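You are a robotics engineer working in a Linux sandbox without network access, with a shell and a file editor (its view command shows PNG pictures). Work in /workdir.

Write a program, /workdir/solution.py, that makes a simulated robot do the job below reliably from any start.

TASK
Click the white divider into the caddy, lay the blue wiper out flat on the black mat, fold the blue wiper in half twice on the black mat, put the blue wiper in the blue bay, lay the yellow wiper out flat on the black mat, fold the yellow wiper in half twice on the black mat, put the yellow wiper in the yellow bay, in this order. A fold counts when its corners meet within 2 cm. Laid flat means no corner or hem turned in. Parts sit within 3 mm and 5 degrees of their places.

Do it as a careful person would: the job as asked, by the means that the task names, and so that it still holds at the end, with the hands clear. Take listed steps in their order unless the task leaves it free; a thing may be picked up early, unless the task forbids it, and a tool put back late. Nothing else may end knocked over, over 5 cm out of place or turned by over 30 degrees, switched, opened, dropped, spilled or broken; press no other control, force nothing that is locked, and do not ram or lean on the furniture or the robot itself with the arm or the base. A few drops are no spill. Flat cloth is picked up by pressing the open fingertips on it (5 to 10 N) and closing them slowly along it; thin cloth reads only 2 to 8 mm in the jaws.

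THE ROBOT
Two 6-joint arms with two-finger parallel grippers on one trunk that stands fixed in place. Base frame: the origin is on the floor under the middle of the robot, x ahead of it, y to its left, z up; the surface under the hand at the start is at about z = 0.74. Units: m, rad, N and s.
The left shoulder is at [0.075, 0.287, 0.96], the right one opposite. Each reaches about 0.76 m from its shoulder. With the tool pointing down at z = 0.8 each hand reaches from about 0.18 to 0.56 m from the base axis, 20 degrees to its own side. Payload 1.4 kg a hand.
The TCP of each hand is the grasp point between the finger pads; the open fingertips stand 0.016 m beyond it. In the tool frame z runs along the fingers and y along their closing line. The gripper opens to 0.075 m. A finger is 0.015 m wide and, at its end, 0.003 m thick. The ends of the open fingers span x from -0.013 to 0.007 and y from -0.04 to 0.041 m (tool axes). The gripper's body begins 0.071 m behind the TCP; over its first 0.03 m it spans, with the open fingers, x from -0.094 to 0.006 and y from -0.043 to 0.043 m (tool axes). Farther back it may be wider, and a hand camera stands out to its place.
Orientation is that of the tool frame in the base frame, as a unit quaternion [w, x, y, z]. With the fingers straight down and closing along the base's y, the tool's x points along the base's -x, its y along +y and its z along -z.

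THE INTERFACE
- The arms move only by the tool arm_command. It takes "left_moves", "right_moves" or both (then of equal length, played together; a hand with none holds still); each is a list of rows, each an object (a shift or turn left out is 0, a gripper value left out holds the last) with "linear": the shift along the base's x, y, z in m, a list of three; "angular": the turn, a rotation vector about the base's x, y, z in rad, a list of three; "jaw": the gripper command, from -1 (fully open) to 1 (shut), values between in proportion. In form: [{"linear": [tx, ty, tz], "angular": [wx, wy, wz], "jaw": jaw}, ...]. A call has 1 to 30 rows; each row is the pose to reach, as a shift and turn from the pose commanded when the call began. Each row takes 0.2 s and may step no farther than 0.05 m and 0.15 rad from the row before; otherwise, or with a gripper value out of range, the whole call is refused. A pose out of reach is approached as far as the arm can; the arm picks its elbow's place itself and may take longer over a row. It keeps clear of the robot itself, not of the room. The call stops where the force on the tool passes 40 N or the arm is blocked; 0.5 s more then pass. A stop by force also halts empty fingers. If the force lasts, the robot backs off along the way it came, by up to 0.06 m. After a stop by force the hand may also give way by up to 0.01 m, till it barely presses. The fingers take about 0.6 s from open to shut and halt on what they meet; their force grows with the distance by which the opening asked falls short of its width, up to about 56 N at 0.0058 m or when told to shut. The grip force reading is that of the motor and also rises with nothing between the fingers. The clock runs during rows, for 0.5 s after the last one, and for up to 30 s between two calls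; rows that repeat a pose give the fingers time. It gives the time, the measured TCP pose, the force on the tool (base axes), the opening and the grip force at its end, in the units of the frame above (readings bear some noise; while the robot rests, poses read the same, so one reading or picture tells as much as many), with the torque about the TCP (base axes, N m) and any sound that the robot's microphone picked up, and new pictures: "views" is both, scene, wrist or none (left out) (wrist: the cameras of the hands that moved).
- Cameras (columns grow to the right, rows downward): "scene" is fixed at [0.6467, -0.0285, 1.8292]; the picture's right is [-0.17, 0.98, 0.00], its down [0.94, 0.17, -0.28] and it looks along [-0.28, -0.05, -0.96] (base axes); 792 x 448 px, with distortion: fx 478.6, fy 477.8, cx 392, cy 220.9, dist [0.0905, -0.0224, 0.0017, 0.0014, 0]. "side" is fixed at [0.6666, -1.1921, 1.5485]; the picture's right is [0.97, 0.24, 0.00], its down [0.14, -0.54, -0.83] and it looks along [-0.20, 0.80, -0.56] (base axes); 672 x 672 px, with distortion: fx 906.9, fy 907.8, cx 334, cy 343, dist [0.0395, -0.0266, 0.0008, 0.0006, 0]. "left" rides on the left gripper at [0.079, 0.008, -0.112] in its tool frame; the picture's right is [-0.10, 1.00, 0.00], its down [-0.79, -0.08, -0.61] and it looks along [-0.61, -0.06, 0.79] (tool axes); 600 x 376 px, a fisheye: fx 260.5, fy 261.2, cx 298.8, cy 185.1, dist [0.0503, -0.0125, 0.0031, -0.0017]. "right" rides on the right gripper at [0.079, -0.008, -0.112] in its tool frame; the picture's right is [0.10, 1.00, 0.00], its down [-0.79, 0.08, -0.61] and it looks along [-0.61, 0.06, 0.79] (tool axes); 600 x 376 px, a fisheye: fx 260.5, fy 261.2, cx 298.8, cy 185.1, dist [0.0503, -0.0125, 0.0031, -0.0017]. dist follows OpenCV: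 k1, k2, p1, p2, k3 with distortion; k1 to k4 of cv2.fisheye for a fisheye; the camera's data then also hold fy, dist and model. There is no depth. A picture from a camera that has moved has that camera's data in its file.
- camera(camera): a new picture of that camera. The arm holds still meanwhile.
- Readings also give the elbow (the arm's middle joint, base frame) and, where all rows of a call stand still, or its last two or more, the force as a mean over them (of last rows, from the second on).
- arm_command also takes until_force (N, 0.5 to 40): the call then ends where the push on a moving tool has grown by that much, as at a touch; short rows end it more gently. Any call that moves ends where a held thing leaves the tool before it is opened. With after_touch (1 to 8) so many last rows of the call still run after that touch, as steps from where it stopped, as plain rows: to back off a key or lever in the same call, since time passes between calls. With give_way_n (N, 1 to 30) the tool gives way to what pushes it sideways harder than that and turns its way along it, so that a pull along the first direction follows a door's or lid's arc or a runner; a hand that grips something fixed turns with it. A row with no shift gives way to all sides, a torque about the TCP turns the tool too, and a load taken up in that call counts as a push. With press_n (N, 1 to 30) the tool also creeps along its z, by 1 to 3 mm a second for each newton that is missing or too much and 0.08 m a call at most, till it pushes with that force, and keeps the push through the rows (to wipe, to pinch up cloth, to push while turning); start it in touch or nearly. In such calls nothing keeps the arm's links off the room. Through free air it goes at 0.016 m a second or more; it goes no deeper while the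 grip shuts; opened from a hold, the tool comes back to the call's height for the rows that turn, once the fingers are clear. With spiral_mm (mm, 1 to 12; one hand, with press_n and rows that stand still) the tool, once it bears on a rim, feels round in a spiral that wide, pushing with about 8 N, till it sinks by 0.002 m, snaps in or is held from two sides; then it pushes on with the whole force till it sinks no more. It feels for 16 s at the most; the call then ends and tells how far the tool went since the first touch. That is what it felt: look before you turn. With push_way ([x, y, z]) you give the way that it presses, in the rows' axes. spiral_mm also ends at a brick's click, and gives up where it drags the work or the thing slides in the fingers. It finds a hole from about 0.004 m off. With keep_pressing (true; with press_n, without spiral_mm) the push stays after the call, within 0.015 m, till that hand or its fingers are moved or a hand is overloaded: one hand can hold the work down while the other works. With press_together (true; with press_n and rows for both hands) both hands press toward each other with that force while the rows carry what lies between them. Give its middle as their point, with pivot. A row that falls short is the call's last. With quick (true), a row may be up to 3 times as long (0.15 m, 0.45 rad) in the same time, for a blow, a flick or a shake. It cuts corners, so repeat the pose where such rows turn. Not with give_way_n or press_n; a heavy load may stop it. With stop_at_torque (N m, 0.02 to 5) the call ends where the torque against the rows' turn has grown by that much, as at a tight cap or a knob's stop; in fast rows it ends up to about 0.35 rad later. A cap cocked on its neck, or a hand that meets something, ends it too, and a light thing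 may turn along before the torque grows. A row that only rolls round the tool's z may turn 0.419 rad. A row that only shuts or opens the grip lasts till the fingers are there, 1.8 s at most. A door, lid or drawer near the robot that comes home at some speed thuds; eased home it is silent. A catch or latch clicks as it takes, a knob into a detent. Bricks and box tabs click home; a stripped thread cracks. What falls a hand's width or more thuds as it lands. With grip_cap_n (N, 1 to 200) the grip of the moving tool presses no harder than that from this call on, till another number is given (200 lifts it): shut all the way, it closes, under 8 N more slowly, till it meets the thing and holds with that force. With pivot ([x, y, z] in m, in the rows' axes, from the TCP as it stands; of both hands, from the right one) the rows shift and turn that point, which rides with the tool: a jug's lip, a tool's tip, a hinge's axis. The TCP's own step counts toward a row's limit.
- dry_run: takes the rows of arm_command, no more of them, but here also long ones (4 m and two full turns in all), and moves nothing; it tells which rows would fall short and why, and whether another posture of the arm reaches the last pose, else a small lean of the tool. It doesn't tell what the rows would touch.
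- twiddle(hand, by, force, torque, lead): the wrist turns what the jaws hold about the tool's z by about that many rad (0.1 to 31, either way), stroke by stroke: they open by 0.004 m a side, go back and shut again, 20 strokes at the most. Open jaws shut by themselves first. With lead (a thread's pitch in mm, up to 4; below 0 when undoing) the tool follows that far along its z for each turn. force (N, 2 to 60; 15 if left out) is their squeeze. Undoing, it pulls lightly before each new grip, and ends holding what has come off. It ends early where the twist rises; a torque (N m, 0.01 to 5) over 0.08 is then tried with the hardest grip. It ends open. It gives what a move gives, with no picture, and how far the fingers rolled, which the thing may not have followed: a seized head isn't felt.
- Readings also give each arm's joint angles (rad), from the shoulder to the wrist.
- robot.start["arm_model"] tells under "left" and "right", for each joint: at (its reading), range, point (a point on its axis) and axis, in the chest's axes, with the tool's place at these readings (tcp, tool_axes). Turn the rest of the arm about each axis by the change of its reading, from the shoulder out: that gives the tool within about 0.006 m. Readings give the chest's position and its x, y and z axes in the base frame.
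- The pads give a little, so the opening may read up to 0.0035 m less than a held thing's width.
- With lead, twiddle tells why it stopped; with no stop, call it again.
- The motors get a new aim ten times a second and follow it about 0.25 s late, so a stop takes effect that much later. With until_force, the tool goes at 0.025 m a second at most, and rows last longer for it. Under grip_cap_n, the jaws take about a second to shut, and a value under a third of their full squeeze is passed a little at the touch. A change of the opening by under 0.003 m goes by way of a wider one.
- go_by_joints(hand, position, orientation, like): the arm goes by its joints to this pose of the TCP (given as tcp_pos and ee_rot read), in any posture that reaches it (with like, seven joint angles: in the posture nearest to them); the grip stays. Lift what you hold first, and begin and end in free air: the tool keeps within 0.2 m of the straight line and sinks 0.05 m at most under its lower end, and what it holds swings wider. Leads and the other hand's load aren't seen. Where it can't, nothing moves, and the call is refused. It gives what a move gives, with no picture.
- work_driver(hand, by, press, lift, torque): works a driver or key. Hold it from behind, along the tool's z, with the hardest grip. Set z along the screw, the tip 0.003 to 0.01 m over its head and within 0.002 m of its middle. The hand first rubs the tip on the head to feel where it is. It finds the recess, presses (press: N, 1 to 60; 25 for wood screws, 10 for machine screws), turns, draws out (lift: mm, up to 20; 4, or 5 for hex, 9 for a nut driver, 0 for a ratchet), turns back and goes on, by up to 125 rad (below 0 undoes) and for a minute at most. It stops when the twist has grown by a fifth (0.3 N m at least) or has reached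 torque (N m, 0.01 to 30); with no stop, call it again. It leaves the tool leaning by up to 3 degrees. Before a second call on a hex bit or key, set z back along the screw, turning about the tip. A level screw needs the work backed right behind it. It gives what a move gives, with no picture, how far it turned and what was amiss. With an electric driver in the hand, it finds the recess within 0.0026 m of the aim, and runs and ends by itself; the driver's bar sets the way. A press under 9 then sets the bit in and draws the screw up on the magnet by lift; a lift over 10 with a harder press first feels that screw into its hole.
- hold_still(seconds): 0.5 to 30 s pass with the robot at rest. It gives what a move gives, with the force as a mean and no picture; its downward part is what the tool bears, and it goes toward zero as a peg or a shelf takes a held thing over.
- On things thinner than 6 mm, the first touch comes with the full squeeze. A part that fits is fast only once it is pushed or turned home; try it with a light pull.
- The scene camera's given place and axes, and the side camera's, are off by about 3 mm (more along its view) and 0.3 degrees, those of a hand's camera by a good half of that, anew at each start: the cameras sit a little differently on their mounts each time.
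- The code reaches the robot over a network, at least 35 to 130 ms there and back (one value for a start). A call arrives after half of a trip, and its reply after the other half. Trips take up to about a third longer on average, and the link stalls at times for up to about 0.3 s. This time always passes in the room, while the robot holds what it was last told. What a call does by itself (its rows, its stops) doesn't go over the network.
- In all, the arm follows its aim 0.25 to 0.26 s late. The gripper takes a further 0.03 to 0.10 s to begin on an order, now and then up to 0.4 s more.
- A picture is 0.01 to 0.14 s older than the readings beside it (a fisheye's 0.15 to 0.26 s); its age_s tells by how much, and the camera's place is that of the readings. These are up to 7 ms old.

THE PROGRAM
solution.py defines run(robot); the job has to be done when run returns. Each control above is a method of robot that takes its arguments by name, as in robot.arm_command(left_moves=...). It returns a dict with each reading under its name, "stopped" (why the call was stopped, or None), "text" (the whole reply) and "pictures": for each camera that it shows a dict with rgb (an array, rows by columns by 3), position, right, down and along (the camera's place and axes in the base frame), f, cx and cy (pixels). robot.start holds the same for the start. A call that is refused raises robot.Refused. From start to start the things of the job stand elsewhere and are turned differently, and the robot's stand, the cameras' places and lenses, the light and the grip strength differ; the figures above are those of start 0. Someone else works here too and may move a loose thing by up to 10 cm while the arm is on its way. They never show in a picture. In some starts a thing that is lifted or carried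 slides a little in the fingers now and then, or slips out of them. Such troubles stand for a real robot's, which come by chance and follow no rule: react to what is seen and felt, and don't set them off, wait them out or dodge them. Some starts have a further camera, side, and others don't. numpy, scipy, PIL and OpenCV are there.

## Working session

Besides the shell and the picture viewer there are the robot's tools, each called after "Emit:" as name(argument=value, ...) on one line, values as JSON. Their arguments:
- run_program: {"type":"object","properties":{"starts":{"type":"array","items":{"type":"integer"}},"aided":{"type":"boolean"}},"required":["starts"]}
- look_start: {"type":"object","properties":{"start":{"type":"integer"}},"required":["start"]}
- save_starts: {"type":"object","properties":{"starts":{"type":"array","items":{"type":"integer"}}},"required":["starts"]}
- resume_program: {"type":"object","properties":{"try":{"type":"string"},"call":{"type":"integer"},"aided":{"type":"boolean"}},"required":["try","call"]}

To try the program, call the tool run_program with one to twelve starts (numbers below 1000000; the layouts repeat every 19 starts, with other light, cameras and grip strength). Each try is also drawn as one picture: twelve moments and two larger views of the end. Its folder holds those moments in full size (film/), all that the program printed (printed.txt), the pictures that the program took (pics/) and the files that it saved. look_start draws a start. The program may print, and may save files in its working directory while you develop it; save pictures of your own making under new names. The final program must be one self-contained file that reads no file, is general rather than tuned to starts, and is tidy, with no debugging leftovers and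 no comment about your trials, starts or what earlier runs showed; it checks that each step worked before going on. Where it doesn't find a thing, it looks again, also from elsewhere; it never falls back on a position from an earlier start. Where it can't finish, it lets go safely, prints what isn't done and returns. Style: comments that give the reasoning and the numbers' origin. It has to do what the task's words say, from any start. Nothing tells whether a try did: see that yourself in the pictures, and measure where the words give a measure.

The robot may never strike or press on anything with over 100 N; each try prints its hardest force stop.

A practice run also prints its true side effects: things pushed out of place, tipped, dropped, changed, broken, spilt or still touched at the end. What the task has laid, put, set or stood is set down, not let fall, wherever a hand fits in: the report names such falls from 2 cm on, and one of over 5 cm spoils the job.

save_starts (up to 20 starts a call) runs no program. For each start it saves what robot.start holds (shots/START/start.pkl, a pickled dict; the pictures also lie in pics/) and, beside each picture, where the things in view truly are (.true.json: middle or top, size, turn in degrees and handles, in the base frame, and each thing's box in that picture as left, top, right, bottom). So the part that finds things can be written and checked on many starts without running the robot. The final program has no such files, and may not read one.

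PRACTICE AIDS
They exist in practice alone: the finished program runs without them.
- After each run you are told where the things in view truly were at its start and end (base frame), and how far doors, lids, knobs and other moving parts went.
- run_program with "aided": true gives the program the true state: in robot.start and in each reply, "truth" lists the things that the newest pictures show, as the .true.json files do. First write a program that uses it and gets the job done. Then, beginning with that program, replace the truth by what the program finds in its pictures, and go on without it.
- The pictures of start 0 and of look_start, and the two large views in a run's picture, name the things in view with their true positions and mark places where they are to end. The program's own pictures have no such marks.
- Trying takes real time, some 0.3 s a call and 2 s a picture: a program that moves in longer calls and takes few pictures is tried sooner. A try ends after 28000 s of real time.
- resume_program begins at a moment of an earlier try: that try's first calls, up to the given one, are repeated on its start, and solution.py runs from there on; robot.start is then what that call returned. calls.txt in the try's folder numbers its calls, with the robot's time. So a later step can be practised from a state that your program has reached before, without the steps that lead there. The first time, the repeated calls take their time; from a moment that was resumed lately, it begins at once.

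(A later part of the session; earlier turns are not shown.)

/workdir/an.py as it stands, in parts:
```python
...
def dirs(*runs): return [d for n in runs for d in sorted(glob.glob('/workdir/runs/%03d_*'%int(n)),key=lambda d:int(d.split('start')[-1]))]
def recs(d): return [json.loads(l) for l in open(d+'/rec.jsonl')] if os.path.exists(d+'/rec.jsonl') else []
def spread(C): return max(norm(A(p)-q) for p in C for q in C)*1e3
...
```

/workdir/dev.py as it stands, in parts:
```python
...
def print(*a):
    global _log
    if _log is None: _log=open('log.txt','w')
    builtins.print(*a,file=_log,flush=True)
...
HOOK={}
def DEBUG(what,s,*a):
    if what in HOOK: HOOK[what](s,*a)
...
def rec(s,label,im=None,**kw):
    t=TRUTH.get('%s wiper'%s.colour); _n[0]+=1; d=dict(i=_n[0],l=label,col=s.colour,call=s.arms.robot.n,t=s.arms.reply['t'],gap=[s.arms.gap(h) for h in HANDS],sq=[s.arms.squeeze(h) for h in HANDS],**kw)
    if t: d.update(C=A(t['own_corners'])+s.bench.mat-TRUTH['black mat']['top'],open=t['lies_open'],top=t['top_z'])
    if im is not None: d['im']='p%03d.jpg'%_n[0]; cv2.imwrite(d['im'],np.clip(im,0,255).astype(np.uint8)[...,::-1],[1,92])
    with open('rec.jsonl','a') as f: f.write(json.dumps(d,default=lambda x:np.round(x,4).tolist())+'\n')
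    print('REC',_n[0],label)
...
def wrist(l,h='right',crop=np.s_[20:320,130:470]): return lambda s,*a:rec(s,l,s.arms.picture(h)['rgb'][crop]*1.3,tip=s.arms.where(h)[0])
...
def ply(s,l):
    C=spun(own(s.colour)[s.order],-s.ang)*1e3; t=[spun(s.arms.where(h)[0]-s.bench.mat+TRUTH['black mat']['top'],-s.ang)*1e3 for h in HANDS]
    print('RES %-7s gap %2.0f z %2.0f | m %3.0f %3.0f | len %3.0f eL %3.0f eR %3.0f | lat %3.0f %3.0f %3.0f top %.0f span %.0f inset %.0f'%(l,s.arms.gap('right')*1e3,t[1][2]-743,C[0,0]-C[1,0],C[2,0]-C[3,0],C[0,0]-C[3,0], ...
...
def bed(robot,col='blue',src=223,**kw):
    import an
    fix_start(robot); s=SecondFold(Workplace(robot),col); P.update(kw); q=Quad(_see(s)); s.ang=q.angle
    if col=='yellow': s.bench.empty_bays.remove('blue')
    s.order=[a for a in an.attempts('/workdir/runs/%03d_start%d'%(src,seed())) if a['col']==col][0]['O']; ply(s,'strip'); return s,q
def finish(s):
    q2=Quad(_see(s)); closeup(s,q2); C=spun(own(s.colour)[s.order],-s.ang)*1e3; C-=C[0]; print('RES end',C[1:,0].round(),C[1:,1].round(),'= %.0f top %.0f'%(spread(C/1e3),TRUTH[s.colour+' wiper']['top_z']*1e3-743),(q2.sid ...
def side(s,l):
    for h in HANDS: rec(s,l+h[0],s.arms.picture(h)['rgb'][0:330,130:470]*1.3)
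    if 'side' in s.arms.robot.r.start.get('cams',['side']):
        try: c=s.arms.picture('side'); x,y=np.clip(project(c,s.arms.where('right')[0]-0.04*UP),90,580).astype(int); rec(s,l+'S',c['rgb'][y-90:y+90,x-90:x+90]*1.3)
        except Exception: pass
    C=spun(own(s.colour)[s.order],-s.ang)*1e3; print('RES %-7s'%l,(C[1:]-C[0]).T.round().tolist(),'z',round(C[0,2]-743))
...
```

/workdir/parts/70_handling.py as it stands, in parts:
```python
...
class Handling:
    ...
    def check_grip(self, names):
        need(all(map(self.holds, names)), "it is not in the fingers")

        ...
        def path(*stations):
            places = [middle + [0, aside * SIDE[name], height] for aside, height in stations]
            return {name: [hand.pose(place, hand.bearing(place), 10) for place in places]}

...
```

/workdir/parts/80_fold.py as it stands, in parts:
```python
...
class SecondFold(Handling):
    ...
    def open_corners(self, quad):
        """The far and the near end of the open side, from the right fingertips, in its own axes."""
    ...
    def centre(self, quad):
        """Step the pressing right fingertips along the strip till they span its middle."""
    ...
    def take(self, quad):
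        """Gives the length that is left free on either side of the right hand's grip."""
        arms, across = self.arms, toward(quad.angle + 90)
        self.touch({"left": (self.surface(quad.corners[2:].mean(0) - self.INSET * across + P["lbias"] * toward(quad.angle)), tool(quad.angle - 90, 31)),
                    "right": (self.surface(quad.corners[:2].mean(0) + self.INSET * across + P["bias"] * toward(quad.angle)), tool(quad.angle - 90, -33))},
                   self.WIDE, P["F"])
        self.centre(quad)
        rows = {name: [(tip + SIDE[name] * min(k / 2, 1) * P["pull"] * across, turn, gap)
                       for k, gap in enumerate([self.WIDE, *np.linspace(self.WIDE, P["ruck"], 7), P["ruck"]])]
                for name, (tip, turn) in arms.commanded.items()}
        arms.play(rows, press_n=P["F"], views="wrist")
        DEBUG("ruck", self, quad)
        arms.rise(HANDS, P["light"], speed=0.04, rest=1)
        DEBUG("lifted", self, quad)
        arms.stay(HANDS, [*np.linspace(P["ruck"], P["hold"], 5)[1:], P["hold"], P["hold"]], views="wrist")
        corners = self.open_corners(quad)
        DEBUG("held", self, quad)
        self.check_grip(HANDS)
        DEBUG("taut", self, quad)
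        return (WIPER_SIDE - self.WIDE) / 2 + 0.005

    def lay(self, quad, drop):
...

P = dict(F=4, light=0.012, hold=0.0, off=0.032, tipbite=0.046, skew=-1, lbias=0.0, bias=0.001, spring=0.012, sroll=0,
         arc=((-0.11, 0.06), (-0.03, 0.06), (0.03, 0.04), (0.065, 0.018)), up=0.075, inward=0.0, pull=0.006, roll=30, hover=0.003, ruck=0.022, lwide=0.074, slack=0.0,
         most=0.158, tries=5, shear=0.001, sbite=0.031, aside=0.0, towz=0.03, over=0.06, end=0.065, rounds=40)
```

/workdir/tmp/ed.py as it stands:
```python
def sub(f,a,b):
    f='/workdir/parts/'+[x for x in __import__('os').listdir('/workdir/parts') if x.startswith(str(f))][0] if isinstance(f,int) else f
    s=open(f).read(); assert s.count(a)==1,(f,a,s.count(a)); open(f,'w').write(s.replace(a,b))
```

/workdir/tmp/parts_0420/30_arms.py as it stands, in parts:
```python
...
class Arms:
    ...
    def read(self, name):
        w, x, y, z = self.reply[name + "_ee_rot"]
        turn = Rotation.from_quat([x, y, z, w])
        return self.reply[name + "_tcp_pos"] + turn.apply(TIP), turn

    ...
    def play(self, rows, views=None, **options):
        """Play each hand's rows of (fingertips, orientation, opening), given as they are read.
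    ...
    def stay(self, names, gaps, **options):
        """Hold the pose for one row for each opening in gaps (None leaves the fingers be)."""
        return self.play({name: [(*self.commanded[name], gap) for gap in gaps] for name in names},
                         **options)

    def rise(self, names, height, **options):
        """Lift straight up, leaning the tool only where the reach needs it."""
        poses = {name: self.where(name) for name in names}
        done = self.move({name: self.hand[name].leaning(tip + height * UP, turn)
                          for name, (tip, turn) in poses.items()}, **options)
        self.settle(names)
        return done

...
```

View /workdir/tmp/a.png

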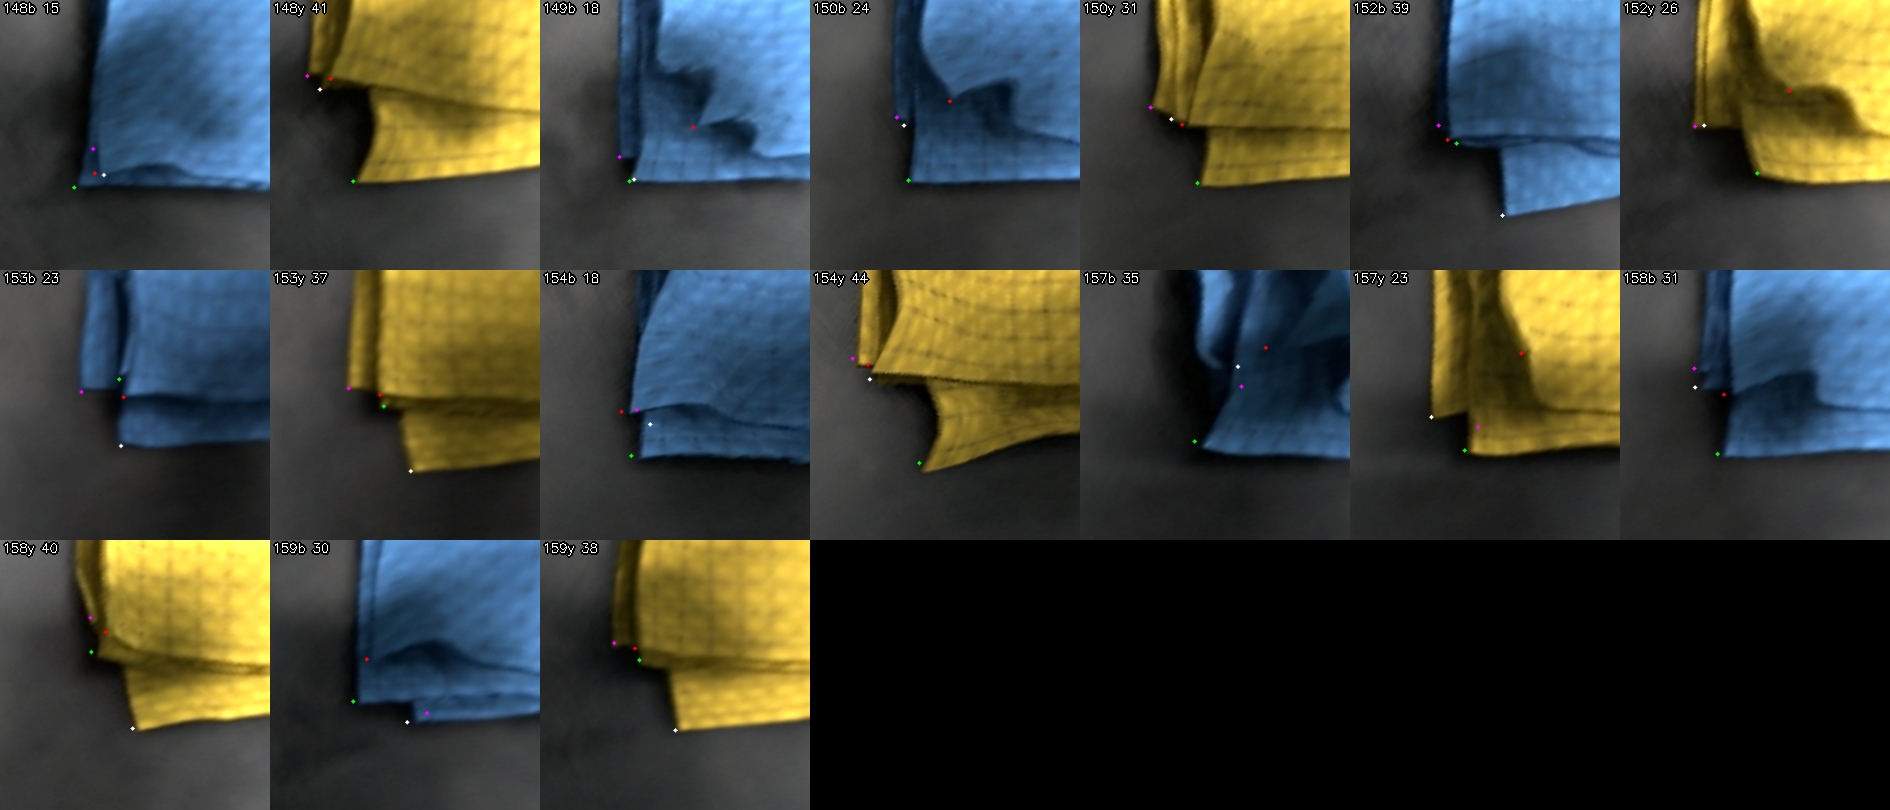

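```bash
cd /workdir && ls *.md tmp/*.md 2>/dev/null; ls -d tmp/parts_*; python3 - <<'E'
import sys; sys.path.insert(0,'/workdir')
from an import *
import time
for n in range(100,243):
    D=dirs(n); S=[]
    for d in D:
        try: R=recs(d)
        except: continue
        S+=[spread(r['C']) for r in R if r['l'] in('fold2','end') and 'C' in r]
    if S: print(n,time.strftime('%H:%M',time.gmtime(os.path.getmtime(D[0]))),' '.join('%d'%s for s in sorted(S)),end='\n' if len(S)>2 else ' | ')
E
```

```text
tmp/parts_0040
tmp/parts_0300
tmp/parts_0330
tmp/parts_0420
164 22:48 18 20 21 23 26 28 28 29 29 40 41 46 55 64
165 22:57 39 | 166 23:00 24 | 167 23:02 79 | 168 23:07 24 | 171 23:14 41 | 172 23:19 53 | 173 23:21 58 | 174 23:23 37 | 175 23:26 43 | 176 23:27 49 | 177 23:29 21 | 178 23:33 49 49 | 179 23:35 27 27 | 181 23:38 32 32 | 182 23:41 45 | 183 23:43 19 | 184 23:44 28 | 186 23:53 122 | 187 23:55 62 | 188 23:57 48 | 189 23:58 73 | 190 00:00 40 | 191 00:02 33 | 192 00:04 24 | 193 00:07 30 | 194 00:09 27 | 195 00:10 140 | 202 00:36 32 | 217 01:35 19 19 24 25 26 27 28 34 35 37 44 46 51 51 55 55 69 79
218 02:05 27 | 219 02:11 29 | 221 02:18 39 | 222 02:24 33 | 223 02:33 14 15 17 18 18 23 29 30 40 44
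231 03:14 20 23 31 33 42 57 77
232 03:34 43 | 233 03:36 151 | 235 03:41 33 | 236 03:44 27 | 237 03:46 33 | 238 03:48 13 | 239 03:53 18 | 240 04:08 14 16 18 18 21 24 24 25 26 28 29 32 33 35 35 38 42 42 50 57
241 04:18 16 | 242 04:38 15 18 18 23 23 24 26 30 31 31 35 36 37 39 40 41 44
```

```bash
cd /workdir && ls -la --time-style=+%H:%M tmp/parts_0040/80* tmp/parts_0300/80* tmp/parts_0330/80*; sed -n '/^class SecondFold/,/^class ShakeOut/p' tmp/parts_0300/80_fold.py; python3 an.py table 223 231; ls runs/223_start124 | grep -v '^[pk][0-9]'
```

```text
-rw-r--r-- 1 agent agent  6442 00:32 tmp/parts_0040/80_fold.py
-rw-r--r-- 1 agent agent 10755 02:58 tmp/parts_0300/80_fold.py
-rw-r--r-- 1 agent agent 10752 03:29 tmp/parts_0330/80_fold.py
class SecondFold(Handling):
    """Gather the strip's middle into a ruck, lift it by that, and draw its halves out together.

    So no finger comes near the corners, where a grip would leave a lasting crease.
    """

    PLIES = 2
    # Lying so, the strip is within both hands' reach from its sides, and of their wrists' roll.
    PLACE, ANGLE = np.array([0.44, -0.03, MAT_Z]), 12
    INSET, WIDE, RUCK = 0.02, OPEN - 0.001, 0.036

    def run(self):
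        quad = self.line_up()
        self.take_crease(quad)
        drop = self.take_hems(quad)
        self.lay(quad, drop)
        self.check()

    def line_up(self):
        """Turn the strip clockwise to lie ahead, with its open side on the right."""
        wish = np.maximum(self.PLACE, self.bench.mat - [1, 0.04, 1])  # room beside the caddy
        place = self.on_mat(wish, WIPER_SIDE, WIPER_SIDE / 2)
        for _ in range(4):
            quad = Quad(self.see())
            angle = quad.angle + 90 * (quad.sides[1] > quad.sides[0])
            DEBUG("strip", self, quad)
            if abs(angle - self.ANGLE) < 7 and np.all(abs(quad.middle - place) < (0.02, 0.03, 1)):
                return quad
            spots = quad.middle + spun([[0.07, 0.04, 0], [-0.09, -0.04, 0]], angle)
            self.turn(quad.middle, place, spots, self.ANGLE - angle)
        raise Trouble("the strip cannot be turned")

    def around_tips(self, name, quad):
        """The fingertips' place, and the cloth that the hand sees from there in the strip's axes."""
        cam = self.arms.look(name)
        tip = cam["hand"][0]
        view = TopView(cam, tip - (0.2, 0.11, 0), tip + (0.2, 0.11, 0), MAT_Z + 2 * PLY, 0.0007)
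        points = view.points[morph(cloth_mask(view, self.colour), cv2.MORPH_OPEN, 2)]
        need(len(points) > 1000, "the strip is not in view")
        DEBUG("tips", self, cam, name)
        return tip, spun(points - tip, -quad.angle)

    def open_corners(self, quad):
        """The far and the near end of the open side, from the right fingertips."""
        points = self.around_tips("right", quad)[1]
        corners = np.array([points[np.argsort(points @ [end, -1, 0])[-3:]].mean(0) for end in (1, -1)])
        print("TEST corners", (corners[:, :2] * 1e3).round().tolist())
        self.corners = corners
        return corners

    def centre(self, name, quad, miss, gap):
        """Step the pressing fingertips along the strip till miss() says they span its middle."""
        for tries in range(3):
            step = miss()
            need(abs(step) < 0.025, "it has been moved")
            if abs(step) < 0.0015:
                return not tries
            if self.arms.gap(name) < gap - 0.005:
                self.arms.stay([name], [gap / 2, gap])
            tip, turn = self.arms.commanded[name]
            self.arms.glide({name: [(tip + share * step * toward(quad.angle) + z * UP, turn)
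                                    for share, z in ((0, 0.014), (1, 0.02), (1, 0.008))]}, speed=0.05)
            self.arms.stay([name], [None] * 4, press_n=P["F"], views="wrist")
        return False

    def gather(self, name, quad, miss):
        """Close the pressing fingers on the strip's very middle."""
        arms = self.arms
        self.centre(name, quad, miss, self.WIDE)
        arms.stay([name], np.linspace(self.WIDE, self.RUCK, 5)[1:], press_n=P["F"], views="wrist")
        aim = 0
        for tries in range(3):
            self.centre(name, quad, lambda: miss() + aim, self.RUCK)
            if P["light"] and name == "right":
                arms.rise([name], 0.008)
                arms.stay([name], [0.027, 0.018, 0.009, 0, 0, 0], views="wrist")
            else:
                arms.stay([name], [0.027, 0.018, 0.009, 0, 0, 0], press_n=P["F"], views="wrist")
            off = miss()
            DEBUG("held" if name == "right" else "crease", self, quad)
            if abs(off) < 0.002 or tries == 2:
                break
            aim += off / 2
            arms.rise([name], 0.012)
            arms.stay([name], [0.015, self.RUCK])
            arms.stay([name], [None] * 4, press_n=P["F"], views="wrist")
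        self.check_grip([name])

    def take_crease(self, quad):
        ends = quad.corners[2:]

        def miss():
            """Told by the strip's two ends where both show, and else by the landmarks."""
            tip, points = self.around_tips("left", quad)
            along = points[np.abs(points[:, 1]) < 0.008, 0]
            lost = self.WIDE - self.arms.gap("left")
            print("TEST left", (np.array([(ends.mean(0) - tip) @ toward(quad.angle), along.min(initial=0), along.max(initial=0), lost]) * 1e3).round())
            if len(along) and abs(np.ptp(along) + lost - quad.sides[2]) < 0.012:
                return (along.min() + along.max()) / 2
            return (ends.mean(0) - tip) @ toward(quad.angle) if lost < 0.01 else 0

        spot = self.surface(ends.mean(0) - self.INSET * toward(quad.angle + 90))
        self.touch({"left": (spot, tool(quad.angle - 90, 29))}, self.WIDE, P["F"])
        self.gather("left", quad, miss)

    def take_hems(self, quad):
        """Gives the length that is left free on either side of the right hand's grip."""
        arms, across = self.arms, toward(quad.angle + 90)
        held, left = arms.where("left")[0], tool(quad.angle - 90, LOW_TILT)
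        self.carry({"left": (held + P["up"] * UP, left)}, speed=0.06)
        right = tool(quad.angle - 90, -35)
        over = at(quad.corners[:2].mean(0) + 0.01 * across, MAT_Z + 0.055)
        need(arms.travel({"right": (over, right)}, gap=self.WIDE, views="wrist"), "a hand could not get there")
        tip, points = self.around_tips("right", quad)
        middle = (points[:, 0].min() + points[:, 0].max()) / 2
        hem = max(points[np.abs(points[:, 0] - middle - side * 0.047) < 0.003, 1].min(initial=0.04)
                  for side in (1, -1))
        spot = at(tip + spun([middle, hem + self.INSET, 0], quad.angle), MAT_Z + 0.01)
        need(arms.move({"right": [(spot + height * UP, right) for height in (0.03, 0)]}, speed=0.05),
             "a hand was blocked")
        arms.stay(["right"], [None] * 4, press_n=P["F"], views="wrist")
        self.gather("right", quad, lambda: self.open_corners(quad)[:, 0].mean() + P["bias"])
        drop = np.ptp(self.corners[:, 0]) / 2 - 0.004
        self.carry({"left": (at(arms.where("right")[0] + (quad.sides[1::2].mean() - 2 * self.INSET) * across, MAT_Z + 0.012), left)}, speed=0.06, views="wrist")
        DEBUG("taut", self, quad)
        return drop

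    def lay(self, quad, drop):
        arms, drops = self.arms, {"left": (WIPER_SIDE - P["lwide"]) / 2 + 0.005, "right": drop}
        middle = self.on_mat(at((0.41, quad.middle[1] - 0.01), MAT_Z), WIPER_SIDE / 2 + 0.02, WIPER_SIDE / 2)
        turns = {"left": tool(quad.angle - 90, 33), "right": tool(quad.angle - 85, -28)}

        def pose(name, ahead, height, slope):
            """slope: how far the cloth below the grips has swung from hanging to trailing."""
            along = Rotation.from_euler("y", -slope, degrees=True).apply(-UP) * (0.11 - drops[name])
            place = along + [ahead, SIDE[name] * (quad.sides[1::2].mean() / 2 - self.INSET - P["slack"]), height]
            return self.hand[name].leaning(middle + spun(place, quad.angle),
                                           lean(turns[name], quad.angle + 180, min(slope, P["roll"])))

        def path(*stations):
            return {name: [pose(name, *station) for station in stations] for name in HANDS}

        start = (quad.middle - middle) @ toward(quad.angle)
        self.carry(path((start, 0.08, 0), (start + 0.02, 0.15, 0), (0.175, 0.145, 0)), speed=0.07, rest=4)
        DEBUG("hung2", self)
        self.carry(path((0.11, 0.1, 10), (0.04, 0.075, 25), (-0.03, 0.022, 70), (-0.04, 0.014, 85)), speed=0.07)
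        DEBUG("down", self)
        arms.stay(HANDS, [0.022, 0.032, 0.032])
        arms.glide({name: (tip - turn.apply([0, 0, 0.05]), turn) for name, (tip, turn) in arms.commanded.items()},
                   speed=0.05, gap=0.035)
        arms.move({name: self.hand[name].leaning(arms.where(name)[0] + [0, 0.04 * SIDE[name], 0.06],
                                                 tool(-60, 10)) for name in HANDS})

    def check(self):
        quad = Quad(self.see())
        DEBUG("fold2", self, quad)
        need(quad.sides.max() < P["most"] and self.outline.share > 0.2, "the corners of the second fold do not meet")


P = dict(F=6, light=0, bias=0.0015, up=0.055, pull=0.012, roll=30, hover=0.003, ruck=0.036, lwide=0.074, slack=0.0,
         most=0.158, tries=5, shear=0.003, sbite=0.031, aside=0.0, towz=0.03, over=0.06, end=0.065, rounds=40)


04:44:32
start shear | fold1 d far,near lat far,near | same turned | G before,ruck,taut xlooks eL eR | end UF UN LN (lat) spread top | stowed
0 124b@59  -4| -7   0  -2  -4| -7   1  -4  -2|-23 -10  -4 (-10   3  10) =30 26| 21  21  21
0 128b@68  -2|  0   2   2  -3| -1   0   2  -2|-17 -13  -2 ( -5  -3   4) =18 26| 16  19
0 128b@76 -19|-17 -27   0  16
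0 129y@187 -3| -5  -1  -1  -3| -6  -2  -2  -2|-28 -12   1 (-24 -13   3) =40 28| 36  31
0 129y@245 -1| -1   2   2  -4| -2   0   1  -2|-16 -10   2 (  2  -3   8) =21 21| 17  21
0 132b@78   5|  4   4   0  -2|  4   4   0  -1|  1   3  26 (  0  17  33) =42 26| 42  47
1 125b@123  2|  5   1  -3  -2| 11   3  -3   3|  1  -9  14 ( -7  21  15) =34 25| 29  43
1 125b@72  -5| -4  -1   2  -3| -4  -2   1  -1|-14 -13  -6 ( -1  -6   0) =15 25| 15  14  16
1 129b@129  9|  9   5 -10  -1|  8   4  -9   0| 14 -49 -18 ( 15 -29 -25) =77 29| 73  29
1 129b@71  -4| -2   0   2  -5| -3  -2   1  -4|-17 -13 -10 (  0   1   3) =17 26| 16  17
1 133b@139  1| -2   1   2   7| -2  -1   3   7|-10   4   2 (  4  53  19) =57 29| 56  60
2 133y@302 -9|-14  -1   0  -3|-14  -4  -1   0|-17 -12  -5 (  1  -7  -4) =23 19| 23  30
2 134b@65  -3| -3   2   1  -2| -3   0   1   0| -7 -18 -10 (  3  -1   2) =18 18| 17  17  15
2 134b@79  -6|-13  -3  -3  -2|-13  -7  -3   2|-26 -23 -26 ( -5 -16 -16) =31 22| 31  30  31
3 125y@190  6|  4   7  -1  -2|  4   6  -1  -2| -1 -11   0 (  0   0   5) =16 22| 17  39
3 128y@172 -1| -3   1  -1  -6| -3   0  -1  -3|-22 -16   3 ( -1  -4  13) =30 25| 27  31
3 134y@169  7|  5   8  -3  -4|  6   7  -2  -2| -4 -21   0 ( -5  -4   1) =23 18| 28  33
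3 135b@56  -5| -5   0  -2  -5| -5  -1  -2  -4|-18 -34 -29 ( -6 -28 -23) =45 22| 47  52
calls.txt
film
film.png
log.txt
pics
printed.txt
rec.jsonl
solution.py
```

```bash
cd /workdir && sed -n '1,/^class ShakeOut/p' tmp/parts_0040/80_fold.py | head -150; python3 an.py stages 164 all 'fold2' 
```

```text
class FirstFold(Handling):
    """Lift the flat wiper by the middles of its side hems: its halves then hang equally long."""

    def run(self):
        quad = Quad(self.see())
        DEBUG("flat", self, quad)
        middles = {"left": quad.corners[2:].mean(0), "right": quad.corners[:2].mean(0)}
        across = heading(middles["left"] - middles["right"])
        self.pinch({name: self.hand[name].pose(
            self.surface(middles[name] - SIDE[name] * MARGIN * toward(across)),
            across - 90 - 90 * SIDE[name], 15) for name in HANDS})
        drop = WIPER_SIDE / 2 - 0.01
        crease = self.on_mat(SecondFold.PLACE - [0.02, 0, 0], WIPER_SIDE / 2, WIPER_SIDE)
        crease[0] -= WIPER_SIDE / 4 - 0.01

        def path(*stations):
            return {name: [self.hand[name].leaning(
                crease + [ahead, SIDE[name] * (WIPER_SIDE / 2 - MARGIN + 0.004), height],
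                tool(-90 * SIDE[name], 15)) for ahead, height in stations] for name in HANDS}

        self.arms.rise(HANDS, 0.06, speed=0.08)
        self.carry(path((drop + 0.07, drop + 0.02)), speed=0.08, rest=4)
        DEBUG("hung1", self)
        self.carry(path((drop + 0.035, drop - 0.015), (drop - 0.03, drop - 0.04), (0.01, 0.014),
                        (0, 0.007)), speed=0.07)
        self.let_go(HANDS, 0.035)
        self.check()

    def check(self):
        """Corners that miss each other by 2 cm lengthen the strip by that, or widen it by half."""
        quad = Quad(self.see())
        print("TEST fold1", round(self.outline.share, 3), (quad.sides * 1e3).round(), (quad.bluntness * 1e3).round(), round(quad.waviness * 1e3))
        DEBUG("fold1", self, quad)
        across = 2 * (quad.sides[::2].max() - WIPER_SIDE / 2 + PLY)
        need(np.hypot(max(across, 0), quad.sides[1] - WIPER_SIDE) < 0.02 and self.outline.share > 0.45,
             "the corners of the first fold do not meet")


class SecondFold(Handling):
    """Hang the strip from one end, lay its lower half down, and come back with the upper half.

    So the held end stays the same side up, and the hands can see the corners that they aim for.
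    """

    PLIES = 2
    PLACE, ANGLE = np.array([0.44, -0.03, MAT_Z]), 0  # here both hands reach all of it
    WIDE = 0.072
    # The grippers' bodies stick out toward each other: their tilts must add up to 50 degrees.
    TILT = {"left": 38, "right": 15}
    INSET = {"left": MARGIN, "right": 0.024}

    def run(self):
        quad = self.line_up()
        self.take(quad)
        self.lay(quad)
        self.check()

    def line_up(self):
        """Turn the strip clockwise to lie ahead, with its open side on the right."""
        wish = np.maximum(self.PLACE, self.bench.mat - [1, 0.04, 1])  # room beside the caddy
        place = self.on_mat(wish, WIPER_SIDE, WIPER_SIDE / 2)
        for _ in range(4):
            quad = Quad(self.see())
            angle = quad.angle + 90 * (quad.sides[1] > quad.sides[0])
            DEBUG("strip", self, quad)
            if abs(angle - self.ANGLE) < 7 and np.all(abs(quad.middle - place) < (0.015, 0.02, 1)):
                return quad
            spots = quad.middle + spun([[0.07, 0.04, 0], [-0.09, -0.04, 0]], angle)
            self.turn(quad.middle, place, spots, self.ANGLE - angle)
        raise Trouble("the strip cannot be turned")

    def spot(self, name, corner, angle, ahead, height):
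        return at(corner, MAT_Z) + spun([ahead, -SIDE[name] * self.INSET[name], height], angle)

    def path(self, corners, *stations):
        angle = heading(corners[0] - corners[1]) - 90
        return {name: [self.hand[name].leaning(self.spot(name, corner, angle, *station),
                                               tool(angle - 90 * SIDE[name], self.TILT[name]))
                       for station in stations] for name, corner in zip(HANDS, corners)}

    def take(self, quad):
        self.scoop({name: Scoop(self.spot(name, corner, quad.angle, P["bite"], PLY), quad.angle + 180,
                                quad.angle - 90 * SIDE[name], self.TILT[name], P["bite"])
                    for name, corner in zip(HANDS, quad.corners[[3, 0]])}, force=P["F"])
        DEBUG("held", self, quad)

    def lying_corner(self, name, guess):
        """The lying end's corner on a hand's side, as that hand's camera shows it."""
        cam = self.arms.look(name)
        view = TopView(cam, guess - 0.07, guess + (0.04, 0.07, 0), MAT_Z + PLY, 0.001)
        points = view.points[morph(cloth_mask(view, self.colour), cv2.MORPH_OPEN, 1)]
        need(len(points) > 100, "the lying end is not in view")
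        corner = points[np.argmax(points @ [-1, SIDE[name], 0])]
        print("TEST free", name, ((corner - guess) * 1e3).round())
        DEBUG("free", self, cam, name, corner)
        return corner

    def lay(self, quad):
        arms, half, drop = self.arms, WIPER_SIDE / 2, WIPER_SIDE - P["bite"]
        ends = rectangle(self.on_mat(at((0.42, quad.middle[1]), MAT_Z), half + 0.1, half),
                         half, quad.sides[3], 0)[[3, 0]]
        arms.rise(HANDS, 0.02, speed=0.06)
        above = quad.middle[0] - ends[0][0]
        self.carry(self.path(ends, (above - 0.03, 0.13), (above - 0.03, drop + 0.03), (-0.1, drop + 0.025)),
                   speed=0.08, rest=5)
        DEBUG("hung", self)
        self.carry(self.path(ends, (-0.08, drop - 0.005), (-0.02, drop - 0.04), (0.04, drop - 0.06), (half + 0.015, drop - half + 0.015),
                             (half - 0.02, drop - half + 0.005)), speed=0.07, views="wrist")
        arms.settle(HANDS)
        ends = [self.lying_corner(name, end) for name, end in zip(HANDS, ends)]
        ends[0] = ends[1] + unit(ends[0] - ends[1]) * quad.sides[3]
        ahead = P["bite"] - P["over"]
        self.carry(self.path(ends, (ahead + 0.03, 0.065), (ahead + 0.006, 0.035), (ahead, P["low"])),
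                   speed=0.06, rest=2)
        DEBUG("down", self)
        arms.play({name: [(tip - [gap / 2, 0, 0], turn, gap) for gap in (0.015, 0.03, 0.045, 0.06, 0.07, 0.07)]
                   for name, (tip, turn) in arms.commanded.items()})
        DEBUG("open", self)
        arms.rise(HANDS, HOVER)

    def check(self):
        quad = Quad(self.see())
        DEBUG("fold2", self, quad)
        need(quad.sides.max() < P["most"] and self.outline.share > 0.2, "the corners of the second fold do not meet")


P = dict(F=12, bite=0.056, over=0.008, low=0.012, most=0.158, tries=5)


04:44:33
100b fold2     567 -60   1 |560 -66   1 |559 -76   5 |572 -66   5 
100y fold2     549 -94  12 |534 -92  11 |545 -90  23 |556 -74  17 
102b fold2     560 -69   1 |556 -76   1 |547 -94   4 |566 -92   1 
102y fold2     554 -76  19 |509 -67   1 |557 -77  22 |557 -84  24 
103b fold2     558 -65   2 |556 -72   1 |542 -88   4 |571 -52   5 
103y fold2     570 -65   4 |555 -75   1 |560 -81  13 |560 -78  10 
105b fold2     527 -105   1 |523 -112   1 |534 -84   8 |547 -80   7 
105y fold2     530 -24   1 |528 -44   1 |563 -79   4 |561 -75   2 
106b fold2     562 -66   1 |548 -85   4 |552 -80  13 |564 -68   8 
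106y fold2     554 -79   2 |548 -60   1 |557 -84  14 |569 -66   7 
109b fold2     554 -81   4 |550 -86   5 |562 -63   2 |577 -55   1 
109y fold2     560 -67   1 |550 -62   1 |552 -51   5 |571 -57   1 
110b fold2     563 -26   2 |557 -30   2 |554 -34  11 |578 -18   6 
110y fold2     549 -28   2 |552 -44   1 |551 -38  17 |567 -26  14 
```

```bash
cd /workdir && cd tmp && python3 - <<'E'
from ed import sub
s=open('../parts/80_fold.py').read()
i=s.index("        self.centre(quad)\n        rows ="); j=s.index("    def lay(self")
s=s[:i]+'''        gathered = self.WIDE
        for gap in P["strokes"]:
            self.gather(across, gap)
            DEBUG("lifted", self, quad)
            gathered += self.WIDE - gap
            arms.play({name: [(tip - SIDE[name] * back * P["back"] * across + z * UP, turn, opening) for z, back, opening in
                              ((0.014, 0, gap), (0.02, 0, gap), (0.02, 0, gap), (0.02, 1, 0.05), (0.02, 1, self.WIDE), (0.02, 1, self.WIDE), (0.02, 1, self.WIDE), (0.008, 1, self.WIDE))]
                       for name, (tip, turn) in arms.commanded.items()})
            arms.stay(HANDS, [None] * 5, press_n=P["F"], views="wrist")
        self.centre(quad)
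        self.gather(across, P["ruck"])
        DEBUG("ruck", self, quad)
        if P["light"]:
            arms.rise(HANDS, P["light"], speed=0.04, rest=1)
        arms.stay(HANDS, [*np.linspace(P["ruck"], P["hold"], 3)[1:], P["hold"], P["hold"]], views="wrist")
        corners = self.open_corners(quad)
        DEBUG("held", self, quad)
        self.check_grip(HANDS)
        DEBUG("taut", self, quad)
        return np.ptp(corners[:, 0]) / 2 - 0.002

    def gather(self, across, gap):
        rows = {name: [(tip + SIDE[name] * min(k / 2, 1) * P["pull"] * across, turn, opening)
                       for k, opening in enumerate([self.WIDE, *np.linspace(self.WIDE, gap, 7), gap])]
                for name, (tip, turn) in self.arms.commanded.items()}
        self.arms.play(rows, press_n=P["F"], views="wrist")

'''+s[j:]
s=s.replace('''{"left": (WIPER_SIDE - P["lwide"]) / 2 + 0.005, "right": drop}''','''{"left": drop, "right": drop}''').replace("P = dict(F=4,","P = dict(F=4, strokes=(), back=0.002,")
open('../parts/80_fold.py','w').write(s)
E
cd .. && cat >> dev.py <<'E'
def fold2_bed(robot,col='blue',src=242,**kw):
    s,q=bed(robot,col,src,**kw)
    HOOK.update({l:(lambda s,*a,l=l:(wrist(l,crop=np.s_[0:300,110:490])(s),ply(s,l))) for l in('ruck','lifted','taut')},tips=lambda s,c,h:(rec(s,'tips',c['rgb'][0:300,110:490]*1.3),ply(s,'tips')),
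        hung2=lambda s:side(s,'hung'),down=lambda s:side(s,'down'))
    s.lay(q,s.take(q)); finish(s); return s
E
cat > solution.py <<'E'
import sys; sys.path.insert(0,'/workdir')
from dev import *
@guard
def run(robot):
    fold2_bed(robot,strokes=(0.022,),ruck=0.008,light=0,pull=0.004)
E
```

```text
(no output)
```

Emit:
resume_program(try="242_start150", call=71, aided=true)

```text
start 150: the program ran to its end; ended at 282 s after 25 calls; force stops 0; side effects: none; picture: runs/243_start150/film.png
truly, at the start (base frame, m): white divider middle [0.452, -0.275, 0.771], turned -2.0 degrees; blue wiper middle [0.337, 0.274, 0.761], its own corners [[0.282, 0.363, 0.744], [0.301, 0.276, 0.741], [0.338, 0.164, 0.741], [0.394, 0.344, 0.741]], 28% lying open; black mat top [0.47, -0.04, 0.743], turned -90.0 degrees; blue bay top [0.356, -0.41, 0.744], turned -90.0 degrees; yellow wiper middle [0.576, 0.238, 0.759], its own corners [[0.556, 0.306, 0.741], [0.645, 0.237, 0.741], [0.648, 0.158, 0.747], [0.471, 0.238, 0.743]], 32% lying open; yellow bay top [0.544, -0.41, 0.744], turned -90.0 degrees; wiper caddy middle [0.45, -0.41, 0.758], turned -90.0 degrees
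truly, at the end (base frame, m): white divider middle [0.45, -0.41, 0.775], turned -90.0 degrees; blue wiper middle [0.417, -0.036, 0.748], its own corners [[0.51, -0.086, 0.747], [0.49, -0.085, 0.744], [0.486, -0.09, 0.744], [0.493, -0.094, 0.757]], 28% lying open; black mat top [0.47, -0.04, 0.743], turned -90.0 degrees; blue bay top [0.356, -0.41, 0.744], turned -90.0 degrees; yellow wiper middle [0.576, 0.238, 0.759], its own corners [[0.556, 0.306, 0.741], [0.645, 0.237, 0.741], [0.648, 0.158, 0.747], [0.471, 0.238, 0.743]], 32% lying open; yellow bay top [0.544, -0.41, 0.744], turned -90.0 degrees; wiper caddy middle [0.45, -0.41, 0.758], turned -90.0 degrees
```

```bash
cd /workdir && ./res 243; python3 an.py runs 243 . 280
```

```text
243_start150
RES strip   gap 30 z 184 | m   3  -3 | len 281 eL -319 eR -919 | lat   1  -0   0 top 14 span 1095 inset -350
RES lifted  gap 22 z  5 | m   5  -2 | len 234 eL   1 eR   0 | lat   0   3   2 top 28 span 104 inset 16
RES tips    gap 74 z  5 | m   5  -2 | len 236 eL  -3 eR  -3 | lat   0   3   4 top 30 span 111 inset 13
RES ruck    gap  8 z  7 | m  13  -1 | len 181 eL  -7 eR  -7 | lat  -3   1   1 top 47 span 106 inset 17
RES tips    gap  4 z  6 | m  16  -0 | len 182 eL  -6 eR  -4 | lat  -2   3   4 top 49 span 106 inset 16
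RES taut    gap  4 z  6 | m  16  -0 | len 182 eL  -6 eR  -4 | lat  -2   3   4 top 49 span 106 inset 16
RES hung    [[11.0, -27.0, -24.0], [-7.0, 3.0, 9.0], [26.0, 18.0, 18.0]] z 14
RES down    [[-19.0, -23.0, -18.0], [-3.0, 1.0, 5.0], [11.0, -3.0, -3.0]] z 4
RES end [-19. -24. -19.] [-3.  3.  6.] = 25 top 29 [157. 144. 152. 139.]
04:50:45
04:50:45
```

View /workdir/tmp/a.png

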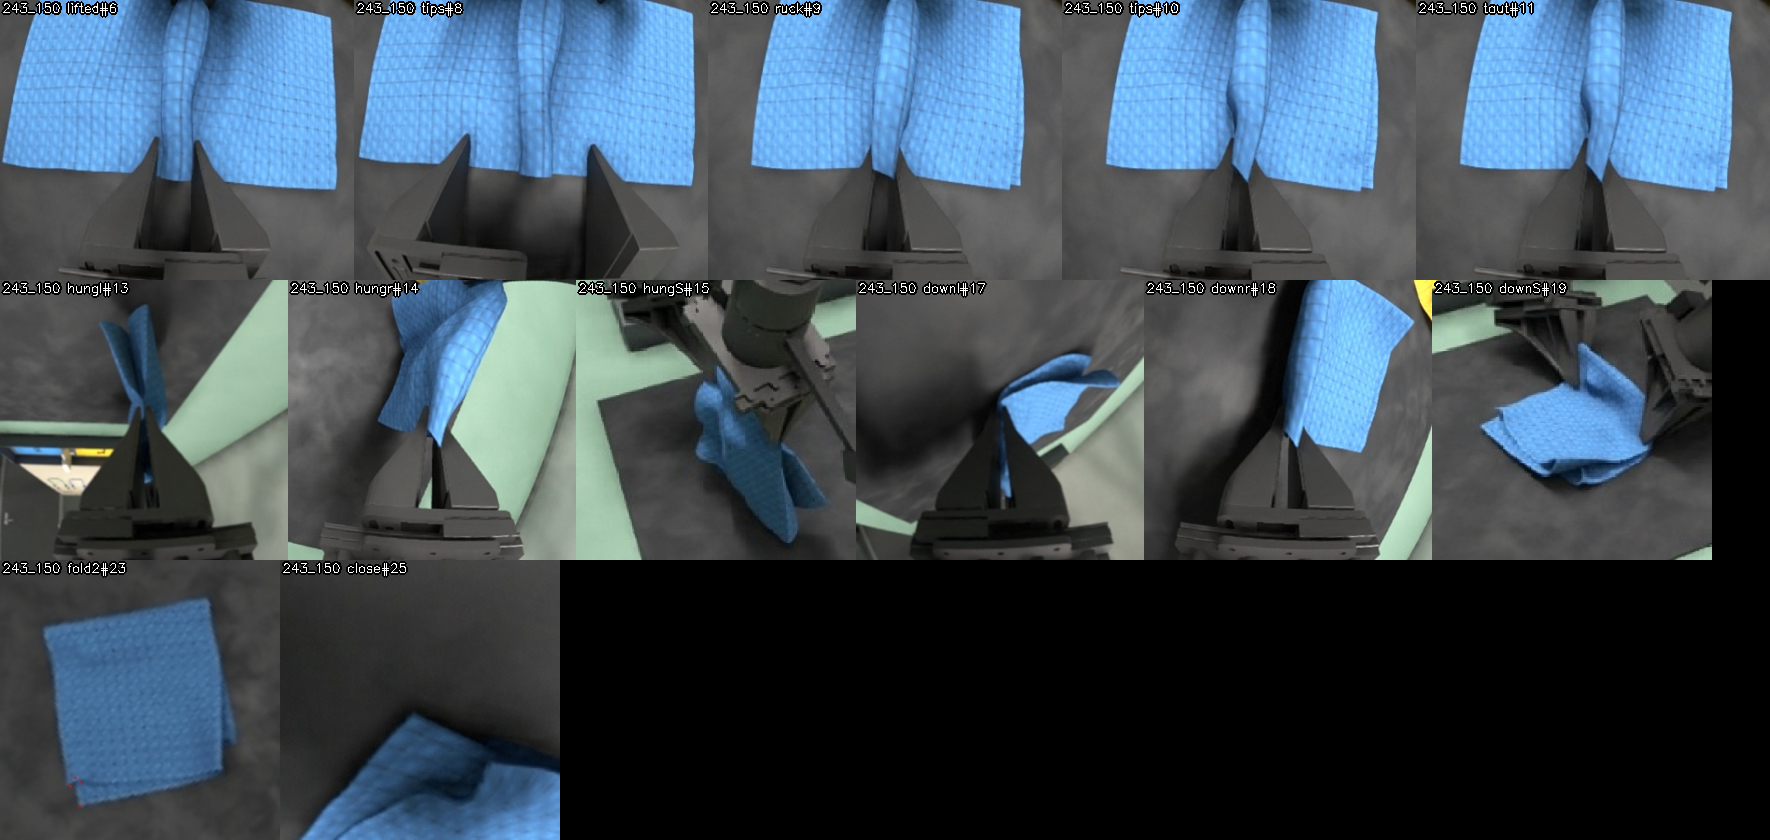

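```bash
cd /workdir && cd tmp && python3 - <<'E'
from ed import sub
sub(80,'''        if P["light"]:
''','''        for gap in P["steps"]:
            arms.stay(HANDS, [gap] * 2, views="wrist")
            DEBUG("ruck", self, quad)
        if P["light"]:
''')
sub(80,'np.linspace(P["ruck"], P["hold"], 3)','np.linspace(arms.gap("right"), P["hold"], 3)')
sub(80,"strokes=(),","strokes=(), steps=(),")
E
cd .. && cat > solution.py <<'E'
import sys; sys.path.insert(0,'/workdir')
from dev import *
@guard
def run(robot):
    fold2_bed(robot,strokes=(0.044,0.044,0.044),ruck=0.03,steps=(0.022,0.015,0.009),light=0,pull=0.003,back=0.003,bias=0.002)
E
```

```text
(no output)
```

Emit:
resume_program(try="242_start150", call=71, aided=true)

```text
start 150: the program ran to its end; ended at 300 s after 34 calls; force stops 0; side effects: none; picture: runs/244_start150/film.png
truly, at the start (base frame, m): white divider middle [0.452, -0.275, 0.771], turned -2.0 degrees; blue wiper middle [0.337, 0.274, 0.761], its own corners [[0.282, 0.363, 0.744], [0.301, 0.276, 0.741], [0.338, 0.164, 0.741], [0.394, 0.344, 0.741]], 28% lying open; black mat top [0.47, -0.04, 0.743], turned -90.0 degrees; blue bay top [0.356, -0.41, 0.744], turned -90.0 degrees; yellow wiper middle [0.576, 0.238, 0.759], its own corners [[0.556, 0.306, 0.741], [0.645, 0.237, 0.741], [0.648, 0.158, 0.747], [0.471, 0.238, 0.743]], 32% lying open; yellow bay top [0.544, -0.41, 0.744], turned -90.0 degrees; wiper caddy middle [0.45, -0.41, 0.758], turned -90.0 degrees
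truly, at the end (base frame, m): white divider middle [0.45, -0.41, 0.775], turned -90.0 degrees; blue wiper middle [0.413, -0.036, 0.751], its own corners [[0.504, -0.078, 0.752], [0.488, -0.081, 0.744], [0.486, -0.086, 0.744], [0.488, -0.086, 0.761]], 24% lying open; black mat top [0.47, -0.04, 0.743], turned -90.0 degrees; blue bay top [0.356, -0.41, 0.744], turned -90.0 degrees; yellow wiper middle [0.576, 0.238, 0.759], its own corners [[0.556, 0.306, 0.741], [0.645, 0.237, 0.741], [0.648, 0.158, 0.747], [0.471, 0.238, 0.743]], 32% lying open; yellow bay top [0.544, -0.41, 0.744], turned -90.0 degrees; wiper caddy middle [0.45, -0.41, 0.758], turned -90.0 degrees
```

```bash
cd /workdir && ./res 244; python3 an.py runs 244 . 250
```

```text
244_start150
RES strip   gap 30 z 184 | m   3  -3 | len 281 eL -320 eR -918 | lat   1  -0  -0 top 14 span 1095 inset -350
RES lifted  gap 44 z  5 | m   4  -3 | len 254 eL   2 eR   1 | lat   1   3   2 top 26 span 103 inset 18
RES lifted  gap 44 z  5 | m   4  -4 | len 221 eL   1 eR  -0 | lat   2   6   5 top 37 span 103 inset 19
RES lifted  gap 43 z  4 | m   5  -4 | len 193 eL   6 eR  -1 | lat   1   7   6 top 48 span 101 inset 19
RES tips    gap 74 z  5 | m   4  -5 | len 194 eL   4 eR  -2 | lat   1   9   9 top 34 span 108 inset 17
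RES ruck    gap 29 z  5 | m   4  -4 | len 149 eL   6 eR  -2 | lat   2   8   7 top 44 span 105 inset 17
RES ruck    gap 21 z  5 | m   7  -2 | len 148 eL   4 eR  -4 | lat  -0   9   8 top 44 span 104 inset 16
RES ruck    gap 15 z  5 | m  14  -1 | len 151 eL   4 eR  -4 | lat  -0   8   9 top 47 span 104 inset 15
RES ruck    gap 11 z  7 | m  13  -1 | len 155 eL   4 eR  -4 | lat  -2   7   7 top 47 span 102 inset 14
RES tips    gap  8 z  6 | m  14  -1 | len 155 eL   2 eR  -5 | lat  -1   6   6 top 47 span 100 inset 15
RES taut    gap  8 z  6 | m  14  -1 | len 155 eL   2 eR  -5 | lat  -1   6   6 top 47 span 100 inset 15
RES hung    [[7.0, -32.0, -29.0], [-8.0, -4.0, 4.0], [23.0, 12.0, 12.0]] z 19
RES down    [[-17.0, -19.0, -15.0], [-2.0, -3.0, 1.0], [9.0, -8.0, -8.0]] z 9
RES end [-18. -19. -16.] [-3. -3.  1.] = 21 top 29 [148. 146. 126. 144.]
04:53:26
04:53:26
```

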